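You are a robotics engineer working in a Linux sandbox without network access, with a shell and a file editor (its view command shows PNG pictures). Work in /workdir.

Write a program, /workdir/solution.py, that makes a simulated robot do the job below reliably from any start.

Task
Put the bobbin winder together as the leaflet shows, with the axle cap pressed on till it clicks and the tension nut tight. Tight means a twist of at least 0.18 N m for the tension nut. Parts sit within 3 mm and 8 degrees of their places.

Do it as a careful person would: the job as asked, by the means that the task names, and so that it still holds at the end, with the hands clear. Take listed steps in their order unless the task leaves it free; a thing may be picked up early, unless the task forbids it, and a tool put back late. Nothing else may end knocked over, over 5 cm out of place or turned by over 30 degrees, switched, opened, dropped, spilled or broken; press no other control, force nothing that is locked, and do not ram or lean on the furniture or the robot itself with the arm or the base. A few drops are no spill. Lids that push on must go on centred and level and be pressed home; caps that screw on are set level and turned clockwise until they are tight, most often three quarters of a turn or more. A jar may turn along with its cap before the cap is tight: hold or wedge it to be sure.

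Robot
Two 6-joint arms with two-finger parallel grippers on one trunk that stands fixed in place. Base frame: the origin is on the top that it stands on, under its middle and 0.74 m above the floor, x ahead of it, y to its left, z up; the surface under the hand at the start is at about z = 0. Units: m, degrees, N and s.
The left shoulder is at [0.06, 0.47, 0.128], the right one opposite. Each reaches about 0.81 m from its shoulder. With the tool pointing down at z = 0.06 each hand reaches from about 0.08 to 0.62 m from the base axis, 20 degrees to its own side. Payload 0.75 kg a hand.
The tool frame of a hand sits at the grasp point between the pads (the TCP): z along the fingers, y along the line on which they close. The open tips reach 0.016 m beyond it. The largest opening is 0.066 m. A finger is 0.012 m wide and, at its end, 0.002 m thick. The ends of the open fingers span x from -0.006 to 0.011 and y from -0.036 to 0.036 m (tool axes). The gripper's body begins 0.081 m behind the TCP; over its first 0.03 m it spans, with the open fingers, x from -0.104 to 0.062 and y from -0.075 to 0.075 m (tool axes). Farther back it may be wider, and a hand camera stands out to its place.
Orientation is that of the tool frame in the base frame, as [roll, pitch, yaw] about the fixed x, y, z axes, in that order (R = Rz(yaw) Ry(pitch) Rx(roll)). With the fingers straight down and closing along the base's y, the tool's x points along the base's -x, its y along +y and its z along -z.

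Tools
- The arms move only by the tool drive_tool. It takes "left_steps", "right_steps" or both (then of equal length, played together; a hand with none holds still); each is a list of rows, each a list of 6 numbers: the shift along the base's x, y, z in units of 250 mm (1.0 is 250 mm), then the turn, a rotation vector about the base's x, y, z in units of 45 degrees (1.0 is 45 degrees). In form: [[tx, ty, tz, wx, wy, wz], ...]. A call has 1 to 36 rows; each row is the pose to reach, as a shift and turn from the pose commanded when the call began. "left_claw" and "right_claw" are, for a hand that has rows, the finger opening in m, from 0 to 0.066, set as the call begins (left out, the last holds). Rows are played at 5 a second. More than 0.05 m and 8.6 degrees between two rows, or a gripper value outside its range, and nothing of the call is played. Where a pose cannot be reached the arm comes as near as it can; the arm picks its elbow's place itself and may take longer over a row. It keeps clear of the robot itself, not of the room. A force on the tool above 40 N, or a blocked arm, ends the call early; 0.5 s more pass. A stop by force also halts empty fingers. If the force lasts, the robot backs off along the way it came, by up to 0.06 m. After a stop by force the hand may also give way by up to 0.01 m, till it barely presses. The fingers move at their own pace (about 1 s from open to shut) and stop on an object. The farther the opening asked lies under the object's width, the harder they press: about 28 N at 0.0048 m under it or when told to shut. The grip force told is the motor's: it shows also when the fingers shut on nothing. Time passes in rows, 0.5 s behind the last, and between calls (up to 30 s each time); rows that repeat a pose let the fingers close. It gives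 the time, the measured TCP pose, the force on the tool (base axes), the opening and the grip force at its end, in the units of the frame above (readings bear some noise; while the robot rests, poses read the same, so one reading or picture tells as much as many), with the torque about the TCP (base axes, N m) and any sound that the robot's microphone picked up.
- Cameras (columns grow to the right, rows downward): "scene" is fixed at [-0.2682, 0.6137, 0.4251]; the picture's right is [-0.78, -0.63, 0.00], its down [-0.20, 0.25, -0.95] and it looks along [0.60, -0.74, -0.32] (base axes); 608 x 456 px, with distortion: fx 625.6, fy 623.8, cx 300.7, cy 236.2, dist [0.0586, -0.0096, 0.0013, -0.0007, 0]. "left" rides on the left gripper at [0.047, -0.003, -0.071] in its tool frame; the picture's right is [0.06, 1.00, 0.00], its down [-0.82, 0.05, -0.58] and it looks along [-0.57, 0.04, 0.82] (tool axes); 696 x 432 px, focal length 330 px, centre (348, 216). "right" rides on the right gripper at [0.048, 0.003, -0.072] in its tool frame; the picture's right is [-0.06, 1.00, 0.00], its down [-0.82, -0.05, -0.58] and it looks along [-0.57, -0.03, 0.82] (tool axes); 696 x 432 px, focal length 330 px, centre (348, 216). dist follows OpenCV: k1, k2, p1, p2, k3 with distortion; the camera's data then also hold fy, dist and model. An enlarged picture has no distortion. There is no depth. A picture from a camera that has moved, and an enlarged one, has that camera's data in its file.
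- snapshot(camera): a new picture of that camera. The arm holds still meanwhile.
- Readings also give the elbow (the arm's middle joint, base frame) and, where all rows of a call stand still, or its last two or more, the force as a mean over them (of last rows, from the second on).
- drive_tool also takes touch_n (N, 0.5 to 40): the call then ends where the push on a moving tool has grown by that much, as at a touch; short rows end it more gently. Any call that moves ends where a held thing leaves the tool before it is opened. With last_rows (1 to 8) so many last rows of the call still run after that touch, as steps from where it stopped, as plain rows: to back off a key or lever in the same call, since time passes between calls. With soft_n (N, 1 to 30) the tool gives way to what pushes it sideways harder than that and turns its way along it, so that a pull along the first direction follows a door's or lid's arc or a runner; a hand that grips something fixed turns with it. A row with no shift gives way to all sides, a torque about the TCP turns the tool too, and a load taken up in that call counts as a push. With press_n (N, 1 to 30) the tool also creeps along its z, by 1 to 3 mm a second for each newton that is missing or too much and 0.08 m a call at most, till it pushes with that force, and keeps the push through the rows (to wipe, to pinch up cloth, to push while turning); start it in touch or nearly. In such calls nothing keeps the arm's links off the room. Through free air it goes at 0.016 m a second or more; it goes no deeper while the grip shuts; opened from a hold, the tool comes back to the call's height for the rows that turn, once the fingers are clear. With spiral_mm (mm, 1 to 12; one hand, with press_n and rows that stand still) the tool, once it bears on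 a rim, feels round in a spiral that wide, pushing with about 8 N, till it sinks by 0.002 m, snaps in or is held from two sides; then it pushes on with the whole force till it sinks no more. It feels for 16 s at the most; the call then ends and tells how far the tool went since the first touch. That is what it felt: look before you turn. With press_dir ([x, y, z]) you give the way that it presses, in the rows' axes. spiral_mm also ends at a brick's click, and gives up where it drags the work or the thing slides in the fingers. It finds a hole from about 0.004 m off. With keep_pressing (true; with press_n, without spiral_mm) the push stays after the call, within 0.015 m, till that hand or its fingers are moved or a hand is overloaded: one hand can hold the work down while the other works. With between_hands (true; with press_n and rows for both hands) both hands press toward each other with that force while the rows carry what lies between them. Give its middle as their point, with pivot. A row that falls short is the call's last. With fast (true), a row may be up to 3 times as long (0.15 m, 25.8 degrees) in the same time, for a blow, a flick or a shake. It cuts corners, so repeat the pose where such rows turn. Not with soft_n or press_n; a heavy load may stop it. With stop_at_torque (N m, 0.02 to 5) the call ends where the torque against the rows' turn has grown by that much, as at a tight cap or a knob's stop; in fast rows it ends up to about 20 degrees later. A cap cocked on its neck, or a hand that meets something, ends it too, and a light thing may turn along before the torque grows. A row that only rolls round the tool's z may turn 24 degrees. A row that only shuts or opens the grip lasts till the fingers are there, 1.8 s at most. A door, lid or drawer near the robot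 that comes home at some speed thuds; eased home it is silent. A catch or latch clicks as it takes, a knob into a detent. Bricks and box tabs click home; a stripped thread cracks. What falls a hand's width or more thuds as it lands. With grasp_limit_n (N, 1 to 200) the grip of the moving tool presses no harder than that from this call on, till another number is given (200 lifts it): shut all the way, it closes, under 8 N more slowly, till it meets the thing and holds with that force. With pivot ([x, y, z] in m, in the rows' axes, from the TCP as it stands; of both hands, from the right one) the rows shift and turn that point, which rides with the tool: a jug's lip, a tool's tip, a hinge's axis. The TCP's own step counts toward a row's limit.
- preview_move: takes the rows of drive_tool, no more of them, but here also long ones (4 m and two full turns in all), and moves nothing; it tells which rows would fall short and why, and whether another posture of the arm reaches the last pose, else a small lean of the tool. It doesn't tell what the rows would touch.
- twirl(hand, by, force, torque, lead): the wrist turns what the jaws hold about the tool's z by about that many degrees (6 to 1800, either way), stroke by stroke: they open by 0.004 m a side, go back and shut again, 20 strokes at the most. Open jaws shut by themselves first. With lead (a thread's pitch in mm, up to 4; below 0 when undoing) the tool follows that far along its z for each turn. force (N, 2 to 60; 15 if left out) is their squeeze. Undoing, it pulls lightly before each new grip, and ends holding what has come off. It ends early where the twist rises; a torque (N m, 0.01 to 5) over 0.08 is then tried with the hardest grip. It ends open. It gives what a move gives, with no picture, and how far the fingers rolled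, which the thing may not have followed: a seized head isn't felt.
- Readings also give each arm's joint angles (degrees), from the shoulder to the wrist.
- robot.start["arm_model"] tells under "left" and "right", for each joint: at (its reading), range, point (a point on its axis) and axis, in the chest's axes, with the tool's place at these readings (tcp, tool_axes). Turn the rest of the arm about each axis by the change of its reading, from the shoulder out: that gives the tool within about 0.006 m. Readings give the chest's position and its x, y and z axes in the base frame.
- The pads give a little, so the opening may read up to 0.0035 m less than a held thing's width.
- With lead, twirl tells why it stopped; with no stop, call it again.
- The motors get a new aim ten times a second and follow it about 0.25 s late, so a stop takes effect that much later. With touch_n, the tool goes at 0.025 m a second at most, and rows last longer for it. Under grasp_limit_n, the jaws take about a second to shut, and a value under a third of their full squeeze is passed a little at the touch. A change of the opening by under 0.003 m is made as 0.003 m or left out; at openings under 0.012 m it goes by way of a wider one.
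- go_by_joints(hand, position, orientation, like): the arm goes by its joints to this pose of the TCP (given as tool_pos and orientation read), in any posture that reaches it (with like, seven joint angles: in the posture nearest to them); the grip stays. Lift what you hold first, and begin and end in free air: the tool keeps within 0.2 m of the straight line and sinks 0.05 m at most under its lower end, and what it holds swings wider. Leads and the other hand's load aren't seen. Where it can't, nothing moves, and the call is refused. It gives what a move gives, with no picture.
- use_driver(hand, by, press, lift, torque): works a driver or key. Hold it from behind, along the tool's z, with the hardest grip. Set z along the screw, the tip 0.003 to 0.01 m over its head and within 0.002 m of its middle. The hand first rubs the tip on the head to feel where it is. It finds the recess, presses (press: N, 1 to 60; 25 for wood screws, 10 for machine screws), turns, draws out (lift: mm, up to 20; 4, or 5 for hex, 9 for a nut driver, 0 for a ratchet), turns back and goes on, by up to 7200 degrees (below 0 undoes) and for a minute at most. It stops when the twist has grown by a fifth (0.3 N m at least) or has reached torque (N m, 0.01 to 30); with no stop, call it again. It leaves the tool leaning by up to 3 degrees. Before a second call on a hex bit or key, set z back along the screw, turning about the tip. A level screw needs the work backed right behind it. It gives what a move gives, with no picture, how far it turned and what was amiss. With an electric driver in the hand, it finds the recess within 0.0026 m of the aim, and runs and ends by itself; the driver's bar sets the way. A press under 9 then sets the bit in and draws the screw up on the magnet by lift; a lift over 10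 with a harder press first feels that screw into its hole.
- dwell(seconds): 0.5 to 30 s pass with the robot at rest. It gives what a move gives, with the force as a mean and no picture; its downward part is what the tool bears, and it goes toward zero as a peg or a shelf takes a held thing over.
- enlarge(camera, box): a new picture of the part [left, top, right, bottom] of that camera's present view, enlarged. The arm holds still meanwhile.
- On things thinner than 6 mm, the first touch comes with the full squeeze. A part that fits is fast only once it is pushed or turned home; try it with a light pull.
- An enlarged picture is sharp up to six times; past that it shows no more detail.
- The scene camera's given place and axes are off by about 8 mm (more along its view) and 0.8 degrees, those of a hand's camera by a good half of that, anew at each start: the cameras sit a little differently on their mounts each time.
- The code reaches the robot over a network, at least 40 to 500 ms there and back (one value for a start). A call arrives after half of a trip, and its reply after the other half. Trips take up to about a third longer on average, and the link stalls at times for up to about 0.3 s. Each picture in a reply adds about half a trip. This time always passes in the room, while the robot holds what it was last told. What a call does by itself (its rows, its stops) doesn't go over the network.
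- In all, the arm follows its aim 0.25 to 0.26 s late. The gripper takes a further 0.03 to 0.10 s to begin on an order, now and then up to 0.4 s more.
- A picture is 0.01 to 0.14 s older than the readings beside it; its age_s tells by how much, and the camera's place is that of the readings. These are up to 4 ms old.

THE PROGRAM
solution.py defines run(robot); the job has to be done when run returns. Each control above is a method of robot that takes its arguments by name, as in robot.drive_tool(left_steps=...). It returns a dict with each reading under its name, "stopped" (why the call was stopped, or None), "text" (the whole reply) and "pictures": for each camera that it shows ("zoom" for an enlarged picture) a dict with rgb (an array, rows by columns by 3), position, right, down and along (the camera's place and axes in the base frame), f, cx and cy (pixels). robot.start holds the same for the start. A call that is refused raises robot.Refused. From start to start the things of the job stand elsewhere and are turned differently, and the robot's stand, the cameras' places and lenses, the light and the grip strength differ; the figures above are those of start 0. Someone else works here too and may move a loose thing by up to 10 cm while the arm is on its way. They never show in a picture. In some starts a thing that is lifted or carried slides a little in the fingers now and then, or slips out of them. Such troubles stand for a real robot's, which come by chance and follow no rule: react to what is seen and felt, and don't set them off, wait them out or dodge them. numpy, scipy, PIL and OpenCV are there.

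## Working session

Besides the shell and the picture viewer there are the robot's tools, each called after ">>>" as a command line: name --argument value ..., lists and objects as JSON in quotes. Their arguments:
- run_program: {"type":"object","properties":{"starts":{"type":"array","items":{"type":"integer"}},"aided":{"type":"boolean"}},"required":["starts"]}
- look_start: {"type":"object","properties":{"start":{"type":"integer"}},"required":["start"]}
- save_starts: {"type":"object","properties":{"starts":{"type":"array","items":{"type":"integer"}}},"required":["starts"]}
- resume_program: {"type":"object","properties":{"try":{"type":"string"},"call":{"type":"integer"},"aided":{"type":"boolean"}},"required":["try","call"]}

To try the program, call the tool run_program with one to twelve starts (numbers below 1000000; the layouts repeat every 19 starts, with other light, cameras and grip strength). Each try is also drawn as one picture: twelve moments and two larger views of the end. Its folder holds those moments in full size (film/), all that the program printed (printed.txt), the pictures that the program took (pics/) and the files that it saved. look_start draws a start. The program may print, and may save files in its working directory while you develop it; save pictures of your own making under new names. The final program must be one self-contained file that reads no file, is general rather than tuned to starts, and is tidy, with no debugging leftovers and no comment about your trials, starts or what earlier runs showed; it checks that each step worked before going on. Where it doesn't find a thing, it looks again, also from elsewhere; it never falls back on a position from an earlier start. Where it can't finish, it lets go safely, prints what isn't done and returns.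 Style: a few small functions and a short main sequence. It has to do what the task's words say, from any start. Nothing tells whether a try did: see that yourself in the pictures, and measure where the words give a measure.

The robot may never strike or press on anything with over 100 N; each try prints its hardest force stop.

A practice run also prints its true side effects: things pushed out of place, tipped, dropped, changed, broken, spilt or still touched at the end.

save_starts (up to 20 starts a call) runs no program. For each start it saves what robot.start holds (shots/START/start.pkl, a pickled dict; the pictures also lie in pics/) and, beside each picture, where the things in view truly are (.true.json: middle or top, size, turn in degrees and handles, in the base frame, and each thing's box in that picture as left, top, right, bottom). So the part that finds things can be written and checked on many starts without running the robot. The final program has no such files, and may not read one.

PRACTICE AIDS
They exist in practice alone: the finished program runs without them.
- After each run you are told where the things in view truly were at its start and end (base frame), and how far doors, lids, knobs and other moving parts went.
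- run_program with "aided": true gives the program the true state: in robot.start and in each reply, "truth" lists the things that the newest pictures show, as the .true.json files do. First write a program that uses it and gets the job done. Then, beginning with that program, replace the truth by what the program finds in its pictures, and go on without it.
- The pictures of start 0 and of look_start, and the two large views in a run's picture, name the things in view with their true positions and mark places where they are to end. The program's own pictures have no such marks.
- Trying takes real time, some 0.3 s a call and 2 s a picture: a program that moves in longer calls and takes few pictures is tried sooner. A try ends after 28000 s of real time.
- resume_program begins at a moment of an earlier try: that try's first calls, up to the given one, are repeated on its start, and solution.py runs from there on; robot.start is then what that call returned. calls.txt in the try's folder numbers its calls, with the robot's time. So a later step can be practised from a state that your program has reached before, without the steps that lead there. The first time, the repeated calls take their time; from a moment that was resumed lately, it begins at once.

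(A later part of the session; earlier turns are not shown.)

>>> run_program --starts '[102,103,104,105,106,107,108,109,110,111,112,116]'

```text
start 102: the program ran to its end; ended at 828 s after 554 calls; force stops 0; side effects: none; picture: runs/038_start102/film.png
truly, at the start (base frame, m): winder base middle [0.292, -0.072, 0.042], turned -90.0 degrees; crank wheel middle [0.363, -0.283, 0.027], turned 46.0 degrees; brass bobbin middle [0.222, -0.242, 0.02], turned -90.0 degrees; tension disc middle [0.292, 0.178, 0.016], turned -90.0 degrees; tension disc middle [0.292, 0.108, 0.016], turned -90.0 degrees; spool felt middle [0.367, 0.178, 0.017], turned -90.0 degrees; thread spool middle [0.416, -0.091, 0.034], turned 83.0 degrees; axle cap middle [0.183, -0.094, 0.014], turned 99.0 degrees; tension nut middle [0.447, -0.048, 0.014], turned -3.0 degrees; bobbin winder board middle [0.292, -0.072, 0.009], turned -90.0 degrees; bobbin winder leaflet middle [0.579, -0.072, 0.133], turned -89.0 degrees
truly, at the end (base frame, m): winder base middle [0.293, -0.072, 0.042], turned -90.0 degrees; crank wheel middle [0.292, -0.124, 0.051], turned -90.0 degrees; tyred spindle middle [0.293, -0.066, 0.051], turned -154.0 degrees; brass bobbin middle [0.293, -0.066, 0.062], turned -87.0 degrees; tension disc middle [0.26, -0.009, 0.046], turned -87.0 degrees; tension disc middle [0.26, -0.009, 0.05], turned -74.0 degrees; spool felt middle [0.326, 0.006, 0.029], turned -179.0 degrees; thread spool middle [0.325, 0.006, 0.059], turned 115.0 degrees; axle cap middle [0.292, -0.124, 0.069], turned 156.0 degrees; tension nut middle [0.261, -0.01, 0.059], turned -4.0 degrees; blue toddler t-shirt middle [0.339, -0.556, 0.032], its own corners (two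 of the hem, then the upper outer ends) [[0.418, -0.552, 0.001], [0.346, -0.56, 0.001], [0.29, -0.458, 0.001], [0.394, -0.633, 0.001]], the middle of its top edge [0.255, -0.533, 0.005], 20% lying open; bobbin winder board middle [0.292, -0.072, 0.009], turned -90.0 degrees; bobbin winder leaflet middle [0.579, -0.072, 0.133], turned -89.0 degrees
The bobbin winder is put together.

start 103: the program ran to its end; ended at 1014 s after 630 calls; force stops 0; side effects: none; picture: runs/038_start103/film.png
truly, at the start (base frame, m): winder base middle [0.213, 0.019, 0.042], turned 180.0 degrees; crank wheel middle [0.341, -0.159, 0.027], turned -89.0 degrees; tyred spindle middle [0.089, -0.266, 0.027], turned 151.0 degrees; brass bobbin middle [0.172, -0.143, 0.02], turned -88.0 degrees; tension disc middle [0.227, 0.279, 0.016], turned -88.0 degrees; tension disc middle [0.23, 0.209, 0.016], turned -88.0 degrees; spool felt middle [0.302, 0.282, 0.017], turned -88.0 degrees; thread spool middle [0.184, 0.157, 0.034], turned -75.0 degrees; axle cap middle [0.086, -0.201, 0.014], turned -171.0 degrees; tension nut middle [0.399, 0.274, 0.011], turned -22.0 degrees; bobbin winder leaflet middle [0.522, 0.028, 0.133], turned -90.0 degrees; bobbin winder board middle [0.236, 0.029, 0.009], turned -88.0 degrees; blue toddler t-shirt middle [0.289, -0.456, 0.032], its own corners (two of the hem, then the upper outer ends) [[0.368, -0.452, 0.001], [0.296, -0.46, 0.001], [0.24, -0.358, 0.001], [0.344, -0.533, 0.001]], the middle of its top edge [0.205, -0.433, 0.005], 20% lying open
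truly, at the end (base frame, m): winder base middle [0.213, 0.019, 0.042], turned -179.0 degrees; crank wheel middle [0.161, 0.018, 0.051], turned 179.0 degrees; tyred spindle middle [0.219, 0.019, 0.051], turned 77.0 degrees; brass bobbin middle [0.22, 0.019, 0.062], turned -97.0 degrees; tension disc middle [0.228, 0.278, 0.016], turned -88.0 degrees; tension disc middle [0.275, 0.051, 0.046], turned -127.0 degrees; spool felt middle [0.291, -0.012, 0.029], turned -116.0 degrees; thread spool middle [0.291, -0.013, 0.059], turned -120.0 degrees; axle cap middle [0.161, 0.018, 0.069], turned -161.0 degrees; tension nut middle [0.275, 0.051, 0.059], turned 99.0 degrees; blue toddler t-shirt middle [0.289, -0.456, 0.032], its own corners (two of the hem, then the upper outer ends) [[0.368, -0.452, 0.001], [0.296, -0.46, 0.001], [0.24, -0.358, 0.001], [0.344, -0.533, 0.001]], the middle of its top edge [0.205, -0.433, 0.005], 20% lying open; bobbin winder board middle [0.236, 0.028, 0.009], turned -88.0 degrees; bobbin winder leaflet middle [0.522, 0.028, 0.133], turned -90.0 degrees
the axle cap did not click; trying again
the axle cap did not click; trying again
the axle cap did not click; trying again
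no hand can take the second tension disc; trying again
The bobbin winder is put together.

start 104: the program ran to its end; ended at 884 s after 494 calls; force stops 0; side effects: none; picture: runs/038_start104/film.png
truly, at the start (base frame, m): winder base middle [0.256, 0.064, 0.042], turned 18.0 degrees; crank wheel middle [0.339, -0.189, 0.027], turned -70.0 degrees; tyred spindle middle [0.088, -0.017, 0.027], turned 143.0 degrees; brass bobbin middle [0.168, -0.151, 0.02], turned -89.0 degrees; tension disc middle [0.234, 0.27, 0.016], turned -89.0 degrees; tension disc middle [0.234, 0.2, 0.016], turned -89.0 degrees; spool felt middle [0.309, 0.271, 0.017], turned -89.0 degrees; thread spool middle [0.309, -0.091, 0.034], turned -68.0 degrees; axle cap middle [0.098, -0.147, 0.014], turned -129.0 degrees; tension nut middle [0.163, 0.292, 0.014], turned 15.0 degrees; bobbin winder board middle [0.236, 0.02, 0.009], turned -89.0 degrees; bobbin winder leaflet middle [0.535, 0.115, 0.133], turned -90.0 degrees
truly, at the end (base frame, m): winder base middle [0.256, 0.064, 0.042], turned 17.0 degrees; crank wheel middle [0.306, 0.08, 0.051], turned 18.0 degrees; tyred spindle middle [0.25, 0.062, 0.051], turned 114.0 degrees; brass bobbin middle [0.25, 0.062, 0.062], turned 149.0 degrees; tension disc middle [0.207, 0.015, 0.05], turned 33.0 degrees; tension disc middle [0.207, 0.015, 0.046], turned -51.0 degrees; spool felt middle [0.172, 0.072, 0.029], turned -87.0 degrees; thread spool middle [0.172, 0.072, 0.059], turned -137.0 degrees; axle cap middle [0.306, 0.08, 0.069], turned 101.0 degrees; tension nut middle [0.207, 0.015, 0.059], turned 60.0 degrees; blue toddler t-shirt middle [0.289, -0.456, 0.032], its own corners (two of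 the hem, then the upper outer ends) [[0.368, -0.452, 0.001], [0.296, -0.46, 0.001], [0.24, -0.358, 0.001], [0.344, -0.533, 0.001]], the middle of its top edge [0.205, -0.433, 0.005], 20% lying open; bobbin winder leaflet middle [0.535, 0.115, 0.133], turned -90.0 degrees; bobbin winder board middle [0.237, 0.02, 0.009], turned -89.0 degrees
The bobbin winder is put together.

start 105: the program ran to its end; ended at 1076 s after 673 calls; force stops 0; side effects: none; picture: runs/038_start105/film.png
truly, at the start (base frame, m): winder base middle [0.205, 0.015, 0.042], turned -24.0 degrees; crank wheel middle [0.33, -0.166, 0.027], turned -90.0 degrees; tyred spindle middle [0.158, -0.306, 0.027], turned 177.0 degrees; brass bobbin middle [0.172, -0.192, 0.02], turned -90.0 degrees; tension disc middle [0.242, 0.228, 0.016], turned -90.0 degrees; tension disc middle [0.242, 0.158, 0.016], turned -90.0 degrees; spool felt middle [0.317, 0.228, 0.017], turned -90.0 degrees; thread spool middle [0.383, 0.031, 0.034], turned 10.0 degrees; tension nut middle [0.183, 0.316, 0.008], turned 147.0 degrees; bobbin winder leaflet middle [0.53, -0.002, 0.133], turned -88.0 degrees; bobbin winder board middle [0.242, -0.022, 0.009], turned -90.0 degrees; blue toddler t-shirt middle [0.289, -0.506, 0.032], its own corners (two of the hem, then the upper outer ends) [[0.368, -0.502, 0.001], [0.296, -0.51, 0.001], [0.24, -0.408, 0.001], [0.344, -0.583, 0.001]], the middle of its top edge [0.205, -0.483, 0.005], 20% lying open
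truly, at the end (base frame, m): winder base middle [0.204, 0.014, 0.042], turned -26.0 degrees; crank wheel middle [0.25, -0.009, 0.051], turned -27.0 degrees; tyred spindle middle [0.198, 0.016, 0.051], turned 167.0 degrees; brass bobbin middle [0.199, 0.016, 0.062], turned -159.0 degrees; tension disc middle [0.134, 0.011, 0.05], turned -145.0 degrees; tension disc middle [0.134, 0.011, 0.046], turned -155.0 degrees; spool felt middle [0.148, 0.076, 0.029], turned -23.0 degrees; thread spool middle [0.148, 0.077, 0.059], turned 151.0 degrees; axle cap middle [0.251, -0.009, 0.069], turned -47.0 degrees; tension nut middle [0.134, 0.012, 0.059], turned 134.0 degrees; blue toddler t-shirt middle [0.289, -0.506, 0.032], its own corners (two of the hem, then the upper outer ends) [[0.368, -0.502, 0.001], [0.296, -0.51, 0.001], [0.24, -0.408, 0.001], [0.344, -0.583, 0.001]], the middle of its top edge [0.205, -0.483, 0.005], 20% lying open; bobbin winder board middle [0.242, -0.026, 0.009], turned -90.0 degrees
the fingers have come off the tension nut; trying again
The bobbin winder is put together.

start 106: the program ran to its end; ended at 899 s after 522 calls; force stops 0; side effects: none; picture: runs/038_start106/film.png
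truly, at the start (base frame, m): winder base middle [0.242, 0.028, 0.042], turned -90.0 degrees; crank wheel middle [0.342, -0.187, 0.027], turned -56.0 degrees; tyred spindle middle [0.089, -0.215, 0.027], turned 106.0 degrees; brass bobbin middle [0.172, -0.142, 0.02], turned -90.0 degrees; tension disc middle [0.242, 0.278, 0.016], turned -90.0 degrees; tension disc middle [0.242, 0.208, 0.016], turned -90.0 degrees; spool felt middle [0.317, 0.278, 0.017], turned -90.0 degrees; thread spool middle [0.356, 0.106, 0.034], turned -110.0 degrees; axle cap middle [0.104, -0.328, 0.008], turned 105.0 degrees; tension nut middle [0.266, 0.352, 0.008], turned 102.0 degrees; bobbin winder board middle [0.242, 0.028, 0.009], turned -90.0 degrees; bobbin winder leaflet middle [0.526, 0.051, 0.133], turned -91.0 degrees; blue toddler t-shirt middle [0.289, -0.456, 0.032], its own corners (two of the hem, then the upper outer ends) [[0.368, -0.452, 0.001], [0.296, -0.46, 0.001], [0.24, -0.358, 0.001], [0.344, -0.533, 0.001]], the middle of its top edge [0.205, -0.433, 0.005], 20% lying open
truly, at the end (base frame, m): winder base middle [0.242, 0.028, 0.042], turned -90.0 degrees; crank wheel middle [0.241, -0.024, 0.051], turned -86.0 degrees; tyred spindle middle [0.242, 0.034, 0.051], turned 106.0 degrees; brass bobbin middle [0.242, 0.034, 0.062], turned -174.0 degrees; tension disc middle [0.209, 0.09, 0.05], turned -81.0 degrees; tension disc middle [0.21, 0.091, 0.046], turned -79.0 degrees; spool felt middle [0.273, 0.106, 0.029], turned -180.0 degrees; thread spool middle [0.274, 0.106, 0.059], turned 172.0 degrees; axle cap middle [0.242, -0.024, 0.069], turned -56.0 degrees; tension nut middle [0.21, 0.09, 0.059], turned 70.0 degrees; blue toddler t-shirt middle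 [0.289, -0.456, 0.032], its own corners (two of the hem, then the upper outer ends) [[0.368, -0.452, 0.001], [0.296, -0.46, 0.001], [0.24, -0.358, 0.001], [0.344, -0.533, 0.001]], the middle of its top edge [0.205, -0.433, 0.005], 20% lying open; bobbin winder leaflet middle [0.526, 0.051, 0.133], turned -91.0 degrees; bobbin winder board middle [0.242, 0.028, 0.009], turned -90.0 degrees
The bobbin winder is put together.

start 107: the program ran to its end; ended at 982 s after 522 calls; force stops 0; side effects: none; picture: runs/038_start107/film.png
truly, at the start (base frame, m): winder base middle [0.311, 0.035, 0.042], turned 164.0 degrees; crank wheel middle [0.431, -0.25, 0.027], turned 161.0 degrees; tyred spindle middle [0.227, -0.25, 0.027], turned 162.0 degrees; brass bobbin middle [0.272, -0.192, 0.02], turned -90.0 degrees; tension disc middle [0.342, 0.228, 0.016], turned -90.0 degrees; tension disc middle [0.342, 0.158, 0.016], turned -90.0 degrees; spool felt middle [0.417, 0.228, 0.017], turned -90.0 degrees; thread spool middle [0.48, 0.106, 0.034], turned -169.0 degrees; axle cap middle [0.102, -0.049, 0.008], turned -178.0 degrees; tension nut middle [0.288, 0.27, 0.014], turned 64.0 degrees; bobbin winder board middle [0.342, -0.022, 0.009], turned -90.0 degrees; bobbin winder leaflet middle [0.622, -0.022, 0.133], turned -90.0 degrees
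truly, at the end (base frame, m): winder base middle [0.311, 0.036, 0.042], turned 165.0 degrees; crank wheel middle [0.261, 0.049, 0.051], turned 160.0 degrees; tyred spindle middle [0.317, 0.034, 0.051], turned 39.0 degrees; brass bobbin middle [0.317, 0.034, 0.062], turned 152.0 degrees; tension disc middle [0.379, 0.051, 0.046], turned -41.0 degrees; tension disc middle [0.379, 0.051, 0.05], turned -58.0 degrees; spool felt middle [0.378, -0.015, 0.029], turned 33.0 degrees; thread spool middle [0.378, -0.015, 0.059], turned 167.0 degrees; axle cap middle [0.261, 0.049, 0.069], turned 153.0 degrees; tension nut middle [0.379, 0.051, 0.059], turned -73.0 degrees; blue toddler t-shirt middle [0.389, -0.506, 0.032], its own corners (two of the hem, then the upper outer ends) [[0.468, -0.502, 0.001], [0.396, -0.51, 0.001], [0.34, -0.408, 0.001], [0.444, -0.583, 0.001]], the middle of its top edge [0.305, -0.483, 0.005], 20% lying open; bobbin winder board middle [0.342, -0.023, 0.009], turned -90.0 degrees
The bobbin winder is put together.

start 108: the program ran to its end; ended at 767 s after 510 calls; force stops 0; side effects: none; picture: runs/038_start108/film.png
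truly, at the start (base frame, m): winder base middle [0.232, -0.002, 0.042], turned 179.0 degrees; crank wheel middle [0.362, -0.236, 0.027], turned 143.0 degrees; tyred spindle middle [0.146, -0.187, 0.027], turned -166.0 degrees; brass bobbin middle [0.222, -0.192, 0.02], turned -90.0 degrees; tension disc middle [0.292, 0.228, 0.016], turned -90.0 degrees; tension disc middle [0.292, 0.158, 0.016], turned -90.0 degrees; spool felt middle [0.367, 0.228, 0.017], turned -90.0 degrees; thread spool middle [0.399, 0.047, 0.034], turned -63.0 degrees; axle cap middle [0.041, -0.154, 0.008], turned 153.0 degrees; tension nut middle [0.213, 0.099, 0.014], turned -1.0 degrees; bobbin winder board middle [0.292, -0.022, 0.009], turned -90.0 degrees; bobbin winder leaflet middle [0.58, -0.01, 0.133], turned -89.0 degrees
truly, at the end (base frame, m): winder base middle [0.233, -0.002, 0.042], turned 179.0 degrees; crank wheel middle [0.181, -0.001, 0.051], turned -179.0 degrees; tyred spindle middle [0.238, -0.002, 0.051], turned -139.0 degrees; brass bobbin middle [0.238, -0.002, 0.062], turned -84.0 degrees; tension disc middle [0.294, 0.029, 0.05], turned 170.0 degrees; tension disc middle [0.295, 0.03, 0.046], turned 177.0 degrees; spool felt middle [0.31, -0.035, 0.029], turned -120.0 degrees; thread spool middle [0.31, -0.035, 0.059], turned -98.0 degrees; axle cap middle [0.181, -0.001, 0.069], turned -175.0 degrees; tension nut middle [0.295, 0.03, 0.059], turned -99.0 degrees; blue toddler t-shirt middle [0.339, -0.506, 0.032], its own corners (two of the hem, then the upper outer ends) [[0.418, -0.502, 0.001], [0.346, -0.51, 0.001], [0.29, -0.408, 0.001], [0.394, -0.583, 0.001]], the middle of its top edge [0.255, -0.483, 0.005], 20% lying open; bobbin winder board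 middle [0.292, -0.022, 0.009], turned -90.0 degrees
the axle cap did not click; trying again
The bobbin winder is put together.

start 109: the program ran to its end; ended at 1121 s after 654 calls; force stops 0; side effects: none; picture: runs/038_start109/film.png
truly, at the start (base frame, m): winder base middle [0.415, 0.042, 0.042], turned 83.0 degrees; crank wheel middle [0.412, -0.183, 0.027], turned -131.0 degrees; tyred spindle middle [0.161, -0.105, 0.021], turned 116.0 degrees; brass bobbin middle [0.272, -0.142, 0.02], turned -90.0 degrees; tension disc middle [0.342, 0.278, 0.016], turned -90.0 degrees; tension disc middle [0.342, 0.208, 0.016], turned -90.0 degrees; spool felt middle [0.417, 0.278, 0.017], turned -90.0 degrees; thread spool middle [0.298, 0.135, 0.034], turned -21.0 degrees; axle cap middle [0.25, -0.016, 0.014], turned -143.0 degrees; tension nut middle [0.243, 0.097, 0.014], turned -53.0 degrees; bobbin winder board middle [0.342, 0.028, 0.009], turned -90.0 degrees; bobbin winder leaflet middle [0.622, 0.028, 0.133], turned -90.0 degrees
truly, at the end (base frame, m): winder base middle [0.415, 0.04, 0.042], turned 82.0 degrees; crank wheel middle [0.422, 0.092, 0.051], turned 68.0 degrees; tyred spindle middle [0.414, 0.035, 0.051], turned -75.0 degrees; brass bobbin middle [0.413, 0.034, 0.062], turned 20.0 degrees; tension disc middle [0.438, -0.025, 0.046], turned 155.0 degrees; tension disc middle [0.438, -0.025, 0.05], turned -17.0 degrees; spool felt middle [0.372, -0.033, 0.029], turned 112.0 degrees; thread spool middle [0.372, -0.032, 0.059], turned 135.0 degrees; axle cap middle [0.422, 0.092, 0.069], turned -150.0 degrees; tension nut middle [0.438, -0.025, 0.059], turned -104.0 degrees; blue toddler t-shirt middle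 [0.389, -0.456, 0.032], its own corners (two of the hem, then the upper outer ends) [[0.468, -0.452, 0.001], [0.396, -0.46, 0.001], [0.34, -0.358, 0.001], [0.444, -0.533, 0.001]], the middle of its top edge [0.305, -0.433, 0.005], 20% lying open; bobbin winder board middle [0.342, 0.028, 0.009], turned -90.0 degrees
the left arm was stopped: stopped in row 6 (left hand): the held thing left the tool; the commanded pose is now the measured one; trying again
The bobbin winder is put together.

start 110: the program ran to its end; ended at 798 s after 509 calls; force stops 0; side effects: none; picture: runs/038_start110/film.png
truly, at the start (base frame, m): winder base middle [0.258, 0.064, 0.042], turned 168.0 degrees; crank wheel middle [0.32, -0.171, 0.027], turned 11.0 degrees; tyred spindle middle [0.141, -0.088, 0.027], turned 145.0 degrees; brass bobbin middle [0.219, -0.148, 0.02], turned -89.0 degrees; tension disc middle [0.281, 0.273, 0.016], turned -89.0 degrees; tension disc middle [0.283, 0.203, 0.016], turned -89.0 degrees; spool felt middle [0.356, 0.275, 0.017], turned -89.0 degrees; thread spool middle [0.413, 0.049, 0.034], turned -24.0 degrees; axle cap middle [0.195, -0.255, 0.014], turned 159.0 degrees; tension nut middle [0.445, 0.299, 0.014], turned 172.0 degrees; bobbin winder board middle [0.286, 0.024, 0.009], turned -89.0 degrees; bobbin winder leaflet middle [0.581, -0.037, 0.133], turned -89.0 degrees
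truly, at the end (base frame, m): winder base middle [0.257, 0.064, 0.042], turned 169.0 degrees; crank wheel middle [0.206, 0.075, 0.051], turned 174.0 degrees; tyred spindle middle [0.263, 0.063, 0.051], turned 79.0 degrees; brass bobbin middle [0.263, 0.063, 0.062], turned 140.0 degrees; tension disc middle [0.325, 0.084, 0.05], turned 36.0 degrees; tension disc middle [0.325, 0.084, 0.046], turned -108.0 degrees; spool felt middle [0.328, 0.018, 0.029], turned -145.0 degrees; thread spool middle [0.327, 0.018, 0.059], turned -25.0 degrees; axle cap middle [0.206, 0.074, 0.069], turned 60.0 degrees; tension nut middle [0.324, 0.084, 0.059], turned 125.0 degrees; blue toddler t-shirt middle [0.339, -0.456, 0.032], its own corners (two of the hem, then the upper outer ends) [[0.418, -0.452, 0.001], [0.346, -0.46, 0.001], [0.29, -0.358, 0.001], [0.394, -0.533, 0.001]], the middle of its top edge [0.255, -0.433, 0.005], 20% lying open; bobbin winder board middle [0.286, 0.023, 0.009], turned -89.0 degrees
The bobbin winder is put together.

start 111: the program ran to its end; ended at 1003 s after 568 calls; force stops 0; side effects: none; picture: runs/038_start111/film.png
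truly, at the start (base frame, m): winder base middle [0.284, -0.018, 0.042], turned 4.0 degrees; crank wheel middle [0.295, -0.21, 0.027], turned -177.0 degrees; tyred spindle middle [0.127, 0.024, 0.027], turned -47.0 degrees; brass bobbin middle [0.172, -0.192, 0.02], turned -90.0 degrees; tension disc middle [0.242, 0.228, 0.016], turned -90.0 degrees; tension disc middle [0.242, 0.158, 0.016], turned -90.0 degrees; spool felt middle [0.317, 0.228, 0.017], turned -90.0 degrees; thread spool middle [0.173, 0.155, 0.034], turned 108.0 degrees; axle cap middle [0.126, -0.287, 0.014], turned -155.0 degrees; tension nut middle [0.385, 0.307, 0.008], turned -35.0 degrees; bobbin winder leaflet middle [0.522, -0.022, 0.133], turned -90.0 degrees; bobbin winder board middle [0.242, -0.022, 0.009], turned -90.0 degrees; blue toddler t-shirt middle [0.289, -0.506, 0.032], its own corners (two of the hem, then the upper outer ends) [[0.368, -0.502, 0.001], [0.296, -0.51, 0.001], [0.24, -0.408, 0.001], [0.344, -0.583, 0.001]], the middle of its top edge [0.205, -0.483, 0.005], 20% lying open
truly, at the end (base frame, m): winder base middle [0.284, -0.018, 0.042], turned 5.0 degrees; crank wheel middle [0.336, -0.014, 0.051], turned 6.0 degrees; tyred spindle middle [0.278, -0.019, 0.051], turned 17.0 degrees; brass bobbin middle [0.278, -0.018, 0.062], turned -102.0 degrees; tension disc middle [0.224, -0.055, 0.05], turned -54.0 degrees; tension disc middle [0.225, -0.055, 0.046], turned -56.0 degrees; spool felt middle [0.203, 0.007, 0.029], turned -84.0 degrees; thread spool middle [0.204, 0.007, 0.059], turned 126.0 degrees; axle cap middle [0.336, -0.014, 0.069], turned 0.0 degrees; tension nut middle [0.225, -0.055, 0.059], turned -51.0 degrees; blue toddler t-shirt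 middle [0.289, -0.506, 0.032], its own corners (two of the hem, then the upper outer ends) [[0.368, -0.502, 0.001], [0.296, -0.51, 0.001], [0.24, -0.408, 0.001], [0.344, -0.583, 0.001]], the middle of its top edge [0.205, -0.483, 0.005], 20% lying open; bobbin winder board middle [0.242, -0.022, 0.009], turned -90.0 degrees; bobbin winder leaflet middle [0.522, -0.022, 0.133], turned -90.0 degrees
the crank wheel is not where it was; trying again
The bobbin winder is put together.

start 112: the program ran to its end; ended at 877 s after 499 calls; force stops 0; side effects: none; picture: runs/038_start112/film.png
truly, at the start (base frame, m): winder base middle [0.292, -0.072, 0.042], turned -90.0 degrees; crank wheel middle [0.363, -0.245, 0.027], turned 94.0 degrees; tyred spindle middle [0.195, -0.085, 0.027], turned -158.0 degrees; brass bobbin middle [0.222, -0.242, 0.02], turned -90.0 degrees; tension disc middle [0.292, 0.178, 0.016], turned -90.0 degrees; tension disc middle [0.292, 0.108, 0.016], turned -90.0 degrees; spool felt middle [0.367, 0.178, 0.017], turned -90.0 degrees; thread spool middle [0.419, -0.048, 0.034], turned 59.0 degrees; axle cap middle [0.196, -0.042, 0.014], turned -9.0 degrees; tension nut middle [0.269, 0.225, 0.014], turned -98.0 degrees; bobbin winder board middle [0.292, -0.072, 0.009], turned -90.0 degrees; bobbin winder leaflet middle [0.579, -0.096, 0.133], turned -89.0 degrees
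truly, at the end (base frame, m): winder base middle [0.293, -0.071, 0.042], turned -91.0 degrees; crank wheel middle [0.292, -0.123, 0.051], turned -91.0 degrees; tyred spindle middle [0.293, -0.065, 0.051], turned -173.0 degrees; brass bobbin middle [0.292, -0.065, 0.062], turned -84.0 degrees; tension disc middle [0.261, -0.009, 0.046], turned -84.0 degrees; tension disc middle [0.262, -0.009, 0.05], turned -115.0 degrees; spool felt middle [0.325, 0.007, 0.029], turned 165.0 degrees; thread spool middle [0.326, 0.006, 0.059], turned 77.0 degrees; axle cap middle [0.292, -0.123, 0.069], turned 109.0 degrees; tension nut middle [0.262, -0.009, 0.059], turned -168.0 degrees; blue toddler t-shirt middle [0.339, -0.556, 0.032], its own corners (two of the hem, then the upper outer ends) [[0.418, -0.551, 0.001], [0.346, -0.56, 0.001], [0.29, -0.458, 0.001], [0.394, -0.633, 0.001]], the middle of its top edge [0.255, -0.533, 0.005], 20% lying open; bobbin winder board middle [0.293, -0.074, 0.009], turned -90.0 degrees; bobbin winder leaflet middle [0.579, -0.096, 0.133], turned -89.0 degrees
The bobbin winder is put together.

start 116: the program ran to its end; ended at 1146 s after 594 calls; force stops 0; side effects: none; picture: runs/038_start116/film.png
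truly, at the start (base frame, m): winder base middle [0.283, -0.104, 0.042], turned -179.0 degrees; crank wheel middle [0.287, -0.232, 0.027], turned -90.0 degrees; tyred spindle middle [0.136, -0.029, 0.027], turned 124.0 degrees; brass bobbin middle [0.172, -0.192, 0.02], turned -90.0 degrees; tension disc middle [0.242, 0.228, 0.016], turned -90.0 degrees; tension disc middle [0.242, 0.158, 0.016], turned -90.0 degrees; spool felt middle [0.317, 0.228, 0.017], turned -90.0 degrees; thread spool middle [0.329, 0.084, 0.034], turned 60.0 degrees; axle cap middle [0.108, -0.347, 0.008], turned 93.0 degrees; tension nut middle [0.112, 0.108, 0.014], turned -122.0 degrees; bobbin winder leaflet middle [0.523, 0.038, 0.133], turned -91.0 degrees; bobbin winder board middle [0.242, -0.022, 0.009], turned -90.0 degrees; blue toddler t-shirt middle [0.289, -0.506, 0.032], its own corners (two of the hem, then the upper outer ends) [[0.368, -0.502, 0.001], [0.296, -0.51, 0.001], [0.24, -0.408, 0.001], [0.344, -0.583, 0.001]], the middle of its top edge [0.205, -0.483, 0.005], 20% lying open
truly, at the end (base frame, m): winder base middle [0.283, -0.104, 0.042], turned -179.0 degrees; crank wheel middle [0.231, -0.105, 0.051], turned 179.0 degrees; tyred spindle middle [0.289, -0.103, 0.051], turned 85.0 degrees; brass bobbin middle [0.289, -0.103, 0.062], turned -88.0 degrees; tension disc middle [0.344, -0.071, 0.05], turned 134.0 degrees; tension disc middle [0.344, -0.071, 0.046], turned 125.0 degrees; spool felt middle [0.361, -0.134, 0.029], turned -46.0 degrees; thread spool middle [0.361, -0.134, 0.059], turned 56.0 degrees; axle cap middle [0.231, -0.105, 0.07], turned 49.0 degrees; tension nut middle [0.344, -0.071, 0.059], turned -17.0 degrees; blue toddler t-shirt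 middle [0.289, -0.506, 0.032], its own corners (two of the hem, then the upper outer ends) [[0.368, -0.502, 0.001], [0.296, -0.51, 0.001], [0.24, -0.408, 0.001], [0.344, -0.583, 0.001]], the middle of its top edge [0.205, -0.483, 0.005], 20% lying open; bobbin winder leaflet middle [0.523, 0.038, 0.133], turned -91.0 degrees; bobbin winder board middle [0.242, -0.022, 0.009], turned -90.0 degrees
the axle cap is not where it was; trying again
the left arm was stopped: stopped in row 6 (left hand): the held thing left the tool; the commanded pose is now the measured one; trying again
the spool felt lies badly in the fingers; trying again
The bobbin winder is put together.
```

```bash
cd /workdir; grep -E "disc|TROUBLE|look over|press |identify (2|3)" runs/038_start103/dbg.txt | grep -v "in hand" | cut -c1-150 | sed -n 1,70p | grep -v -E "press (10|13|16|19)"; grep -A3 "no hand can" runs/038_start103/dbg.txt | head -0; awk '/TROUBLE no hand/{on=1} on&&n++<14' runs/038_start103/dbg.txt | grep -v path | cut -c1-150
```

```text
  [34] identify 354 -162 new eel/0/0.83 sure eel/0/454
  [49] identify 298 280 new elt/0/0.87 sure elt/0/216
  [49] spots tension disc 228 206 (0.28) 80 44 (0.19) 84 -36 (0.18) 82 -8 (0.17)
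  [52] identify 228 206 new isc/0/0.88 sure isc/0/169
  [52] FOUND tension disc 228.6 207.6 17.1 tilt 0.0
  [52] spots second tension disc 80 44 (0.19) 84 -36 (0.18) 82 -8 (0.17) 224 276 (0.17)
  [58] FOUND second tension disc 87.5 40.3 34.7 tilt 117.9
  [66] identify 394 274 new nut/42/0.71 nut/125/0.43 sure
  [69] identify 394 274 new nut/42/0.75 sure nut/42/185 nut/42/185
  [174] press 6 1.5 -0.6 0.8 [1.4, -3.1, 12.6] None
  [184] press 22 2.1 -3.1 0.3 [0.0, 6.1, 25.3] None
  [186] TROUBLE the axle cap did not click
  [198] press 6 2.2 1.6 0.9 [3.4, 4.7, 12.9] None
  [208] press 22 3.3 5.3 0.6 [-0.6, -4.8, 20.0] None
  [210] TROUBLE the axle cap did not click
  [219] press 6 1.3 -0.0 1.1 [1.7, 7.6, 10.0] None
  [229] press 22 1.0 0.8 0.7 [-0.6, -3.6, 21.9] None
  [231] TROUBLE the axle cap did not click
  [240] press 6 2.1 0.5 0.7 [1.9, -6.7, 12.5] None
  [250] PLAN tension disc ('left', np.int64(270), 0, '0.1')
  [253] measure tension disc moved 0.3 -0.4 -0.2 tilt 0.7 share 0.85 172
  [255] measure tension disc moved 0.0 -0.2 -0.2 tilt 0.4 share 0.87 176
  [259] measure tension disc moved 0.3 1.0 0.0 tilt 1.1 share 0.89 125
  [263] measure tension disc moved -0.0 0.1 -0.0 tilt 1.1 share 0.96 135
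  [265] measure tension disc moved 0.0 -0.1 -0.2 tilt 1.1 share 0.89 127
  [278] measure tension disc moved 0.9 0.1 0.8 tilt 0.4 share 0.81 164
  [281] PLAN second tension disc None
  [281] PICK second tension disc None
no hand can take the second tension disc; trying again
  [281] TROUBLE no hand can take the second tension disc
  [298] look over -0.3 0.1 -0.8 0.27 -0.26 0.30 0.84 388
  [305] measure second tension disc moved -0.4 0.4 -2.0 tilt 0.1 share 0.85 175
  [326] identify 300 -119 new nut/1/0.82 sure nut/1/92
  [281] TROUBLE no hand can take the second tension disc
  [298] look over -0.3 0.1 -0.8 0.27 -0.26 0.30 0.84 388
  [303] base moved 2.0 0.1 0.1 -0.01 0.48 -0.30 share 0.98 210 sd 0.14 0.08 0.16 sight 163
```

```bash
cd /workdir && wc -l src/*.py && cat src/a_head.py src/b_model.py
```

```text
   99 src/a_head.py
   89 src/b_model.py
  371 src/c_vision.py
  235 src/d_arm.py
  130 src/e_bench.py
   88 src/f_survey.py
  203 src/g_find.py
  180 src/h_plan.py
  178 src/i_work.py
   83 src/j_steps.py
   16 src/z_run.py
 1672 total
"""Puts the bobbin winder together in the order of its leaflet.

The hand cameras measure the fingers, the winder base and each part by fitting their outlines to
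the edges in a picture. Lengths are in m unless they are multiplied by MM, angles in degrees unless
they are joint angles. A pose is a 4 x 4 matrix in the robot's base frame.
"""
from collections import namedtuple
from contextlib import suppress
from dataclasses import dataclass, replace
from functools import cached_property, lru_cache, partial
from itertools import chain, cycle, groupby, islice, product

import cv2
import numpy as np
from scipy.ndimage import binary_erosion, gaussian_filter1d, maximum_filter
from scipy.optimize import least_squares
from scipy.spatial.transform import Rotation

MM = 0.001
X, Y, Z = np.eye(3)


# ---------------------------------------------------------------- poses

def unit(v):
    return v / np.maximum(np.linalg.norm(v, axis=-1, keepdims=True), 1e-12)


def frame(rotation=np.eye(3), position=(0, 0, 0)):
    pose = np.eye(4)
    pose[:3, :3], pose[:3, 3] = rotation, position
    return pose


def inverse(pose):
    return frame(pose[:3, :3].T, -pose[:3, 3] @ pose[:3, :3])


def carry(pose, points):
    return np.asarray(points) @ pose[:3, :3].T + pose[:3, 3]


def shifted(pose, by):
    return frame(pose[:3, :3], pose[:3, 3] + by)


def spin(rotvec):
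    """The rotation matrix of a rotation vector in radians."""
    return cv2.Rodrigues(np.asarray(rotvec, float))[0]


def turn(axis, degrees):
    return spin(np.radians(degrees) * axis)


def turn_onto(a, b):
    """The least rotation that takes the direction a to the direction b."""
    axis = np.cross(a, b)
    return spin(unit(axis) * np.arctan2(np.linalg.norm(axis), a @ b))


def turned(pose, rotation, about):
    return frame(rotation @ pose[:3, :3], about + rotation @ (pose[:3, 3] - about))


def difference(a, b):
    """Shift and rotation vector that lead from pose a to pose b."""
    return np.r_[b[:3, 3] - a[:3, 3], Rotation.from_matrix(b[:3, :3] @ a[:3, :3].T).as_rotvec()]


def moved(pose, by):
    return frame(spin(by[3:]) @ pose[:3, :3], pose[:3, 3] + by[:3])


def angle(a, b):
    return np.degrees(np.arccos(np.clip(unit(a) @ unit(b), -1, 1)))


def heading(v):
    return np.degrees(np.arctan2(v[1], v[0]))


def wrapped(degrees):
    return (degrees + 180) % 360 - 180


def upright(pose):
    return frame(turn_onto(pose[:3, 2], Z) @ pose[:3, :3], pose[:3, 3])


def spun(pose, yaw):
    return pose @ frame(turn(Z, yaw))


def pointing_down(yaw=0.0, lean=0.0):
    """Tool axes: the hand camera faces along yaw, and lean tips the fingers back toward it."""
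    return turn(Z, yaw) @ turn(Y, lean) @ np.diag([-1.0, 1.0, -1.0])


# ---------------------------------------------------------------- the things of the job

Pin = namedtuple("Pin", "foot radius top collar seat")


@dataclass(eq=False)
class Part:
    """A turned part. Its frame is in the middle of its underside, which ends at the height seat.

    rings are its edges (radius, height) and drums its solid lengths (radius, bottom, top). The
    fingers take it where it has this width, round the height grip and with their tips not below tips.
    play is how far above its seat it stays till it is screwed down.
    tints are the colours that it may have beside the grey board: how much redder, yellower and lighter.
    """
    name: str
    pin: Pin
    rings: np.ndarray
    drums: np.ndarray
    tints: list
    radius: float
    height: float
    seat: float
    width: float
    grip: float
    tips: float
    play: float = 0.0

    @property
    def size(self):
        """How far it reaches from its middle."""
        return np.hypot(self.radius, self.height / 2)


def pin_in_mm(x, y, *sizes):
    return Pin(np.array([x, y, 0]) * MM, *np.multiply(sizes, MM))


def part_in_mm(name, pin, tints, rings, drums, **sizes):
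    rings, drums = np.multiply(rings, MM), np.multiply(drums, MM)
    return Part(name, pin, rings, drums, tints, *rings.max(0), **{key: size * MM for key, size in sizes.items()})


RED, GREEN, ORANGE = [(0.63, 0.02, -0.18)], [(-0.35, 0.39, -0.19)], [(0.48, 0.4, -0.28)]
BLACK, STEEL = [(0, 0, -0.33), (0.2, 0.24, -0.33)], [(0.04, 0.03, 0.1)]
BRASS = [(0.23, 0.84, -0.15), (0.12, 0.6, 0.1), (0, 0.2, 0.25), (0.15, 0.42, -0.28)]

# The winder base's frame is in the middle of its plate's top, x toward the axle.
PLATE, PLATE_ROUNDING, PLATE_TOP = np.array([220, 124, 20]) * MM, 3 * MM, 26 * MM
BOARD = np.array([330, 600, 6]) * MM
AXLE = pin_in_mm(52, 0, 5, 44.8, 11, 3.9)
STUB = pin_in_mm(-6, 0, 3, 23.6, 7, 3.9)
STUD = pin_in_mm(-62, -32, 3, 42.5, 8, 18)
SPOOL_PIN = pin_in_mm(-78, 32, 3, 52.8, 0, 0)
SHAFT = pin_in_mm(-6, 0, 2.8, 45, 8, 30)
PINS = (AXLE, STUB, STUD, SPOOL_PIN)

SPINDLE = part_in_mm("tyred spindle", STUB, BLACK,
                     [(4, 0), (7.6, 0), (12.5, 1.5), (12.5, 10.5), (8, 12), (8, 25.5), (7.5, 26), (2.8, 26), (2.8, 40), (1.8, 41)],
                     [(12.5, 1.5, 10.5), (8, 12, 25.5), (2.8, 26, 40)], seat=4, width=16, grip=21, tips=15)
WHEEL = part_in_mm("crank wheel", AXLE, RED, [(45, 1), (45, 11), (44, 12), (39, 12), (37, 9), (13, 9), (13, 29.3), (5.25, 29.3)],
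                   [(45, 1, 9), (13, 9, 29.3)], seat=4, width=26, grip=22, tips=14)
HANDLE = part_in_mm("crank handle", None, None, [(7, 12), (7, 39.5), (4.5, 42)], [(7, 12, 39.5)], seat=0, width=14, grip=0, tips=0)
HANDLE_FOOT = 34 * MM * X
CAP = part_in_mm("axle cap", AXLE, BLACK, [(6.7, 0), (11, 0), (11, 13), (8, 16)], [(11, 0, 13), (8, 13, 16)], seat=35, width=22, grip=8, tips=2)
DISC = part_in_mm("tension disc", STUD, STEEL, [(15, 0.5), (15, 3.5), (14.5, 4), (4.3, 4)], [(15, 0.5, 3.5)],
                  seat=18, width=30, grip=2, tips=-6)
UPPER_DISC = replace(DISC, name="second tension disc", seat=DISC.seat + DISC.height)
NUT = part_in_mm("tension nut", STUD, BRASS, [(4.1, 0), (8, 0), (12.8, 5), (12, 15), (4.1, 15)], [(8, 0, 5), (12.8, 5, 14)],
                 seat=26, width=26, grip=9.5, tips=2, play=6.5)
BOBBIN = part_in_mm("bobbin", SHAFT, BRASS, [(3.15, 0), (10.2, 0), (10.2, 0.8), (10.2, 11.2), (10.2, 12), (3.15, 12)],
                    [(10.2, 0, 0.8), (4.1, 0.8, 11.2), (10.2, 11.2, 12)], seat=30, width=20.4, grip=6, tips=-5)
FELT = part_in_mm("spool felt", SPOOL_PIN, GREEN, [(20, 0.5), (20, 4.5), (19.5, 5), (4.6, 5), (3.6, 4)], [(20, 0.5, 4.5)],
                  seat=0, width=40, grip=2.5, tips=-5.5)
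SPOOL = part_in_mm("thread spool", SPOOL_PIN, ORANGE, [(3.6, 0), (15.6, 0), (15.6, 3), (14.7, 3), (15.6, 53), (15.6, 56), (3.6, 56)],
                   [(15.6, 0, 3), (14.7, 3, 53), (15.6, 53, 56)], seat=5, width=31, grip=47, tips=38)
PARTS = (SPINDLE, WHEEL, CAP, DISC, UPPER_DISC, NUT, BOBBIN, FELT, SPOOL)
REVERSIBLE = (DISC, UPPER_DISC, BOBBIN, FELT, SPOOL)

# A finger in the tool frame, y counted from its inner face: what it covers in a picture, and its
# edges there (from, to, the way out, samples).
TIP = np.array([3, 0, 16]) * MM
FINGER_COVER = np.array([(7.8, 0, 16), (7.8, 1.6, 16), (15.8, 19, -24), (15.8, 300, -24), (-28, 300, -55),
                         (-28, 7, -55), (-1.8, 0, 15.5)]) * MM
FINGER_EDGES = (((7.8, 1.6, 16), (11.8, 10.25, -3.8), (0, 1, 1), 16),
                ((-1.8, -0.1, 15.5), (-12.5, 2.9, -13.8), (0, -1, 0), 18),
                ((7.8, 0.05, 16), (-1.8, -0.1, 15.5), (0, -1, 1), 12),
                ((7.8, 0.05, 16), (7.8, 1.6, 16), (1, 0, 1), 2))
```

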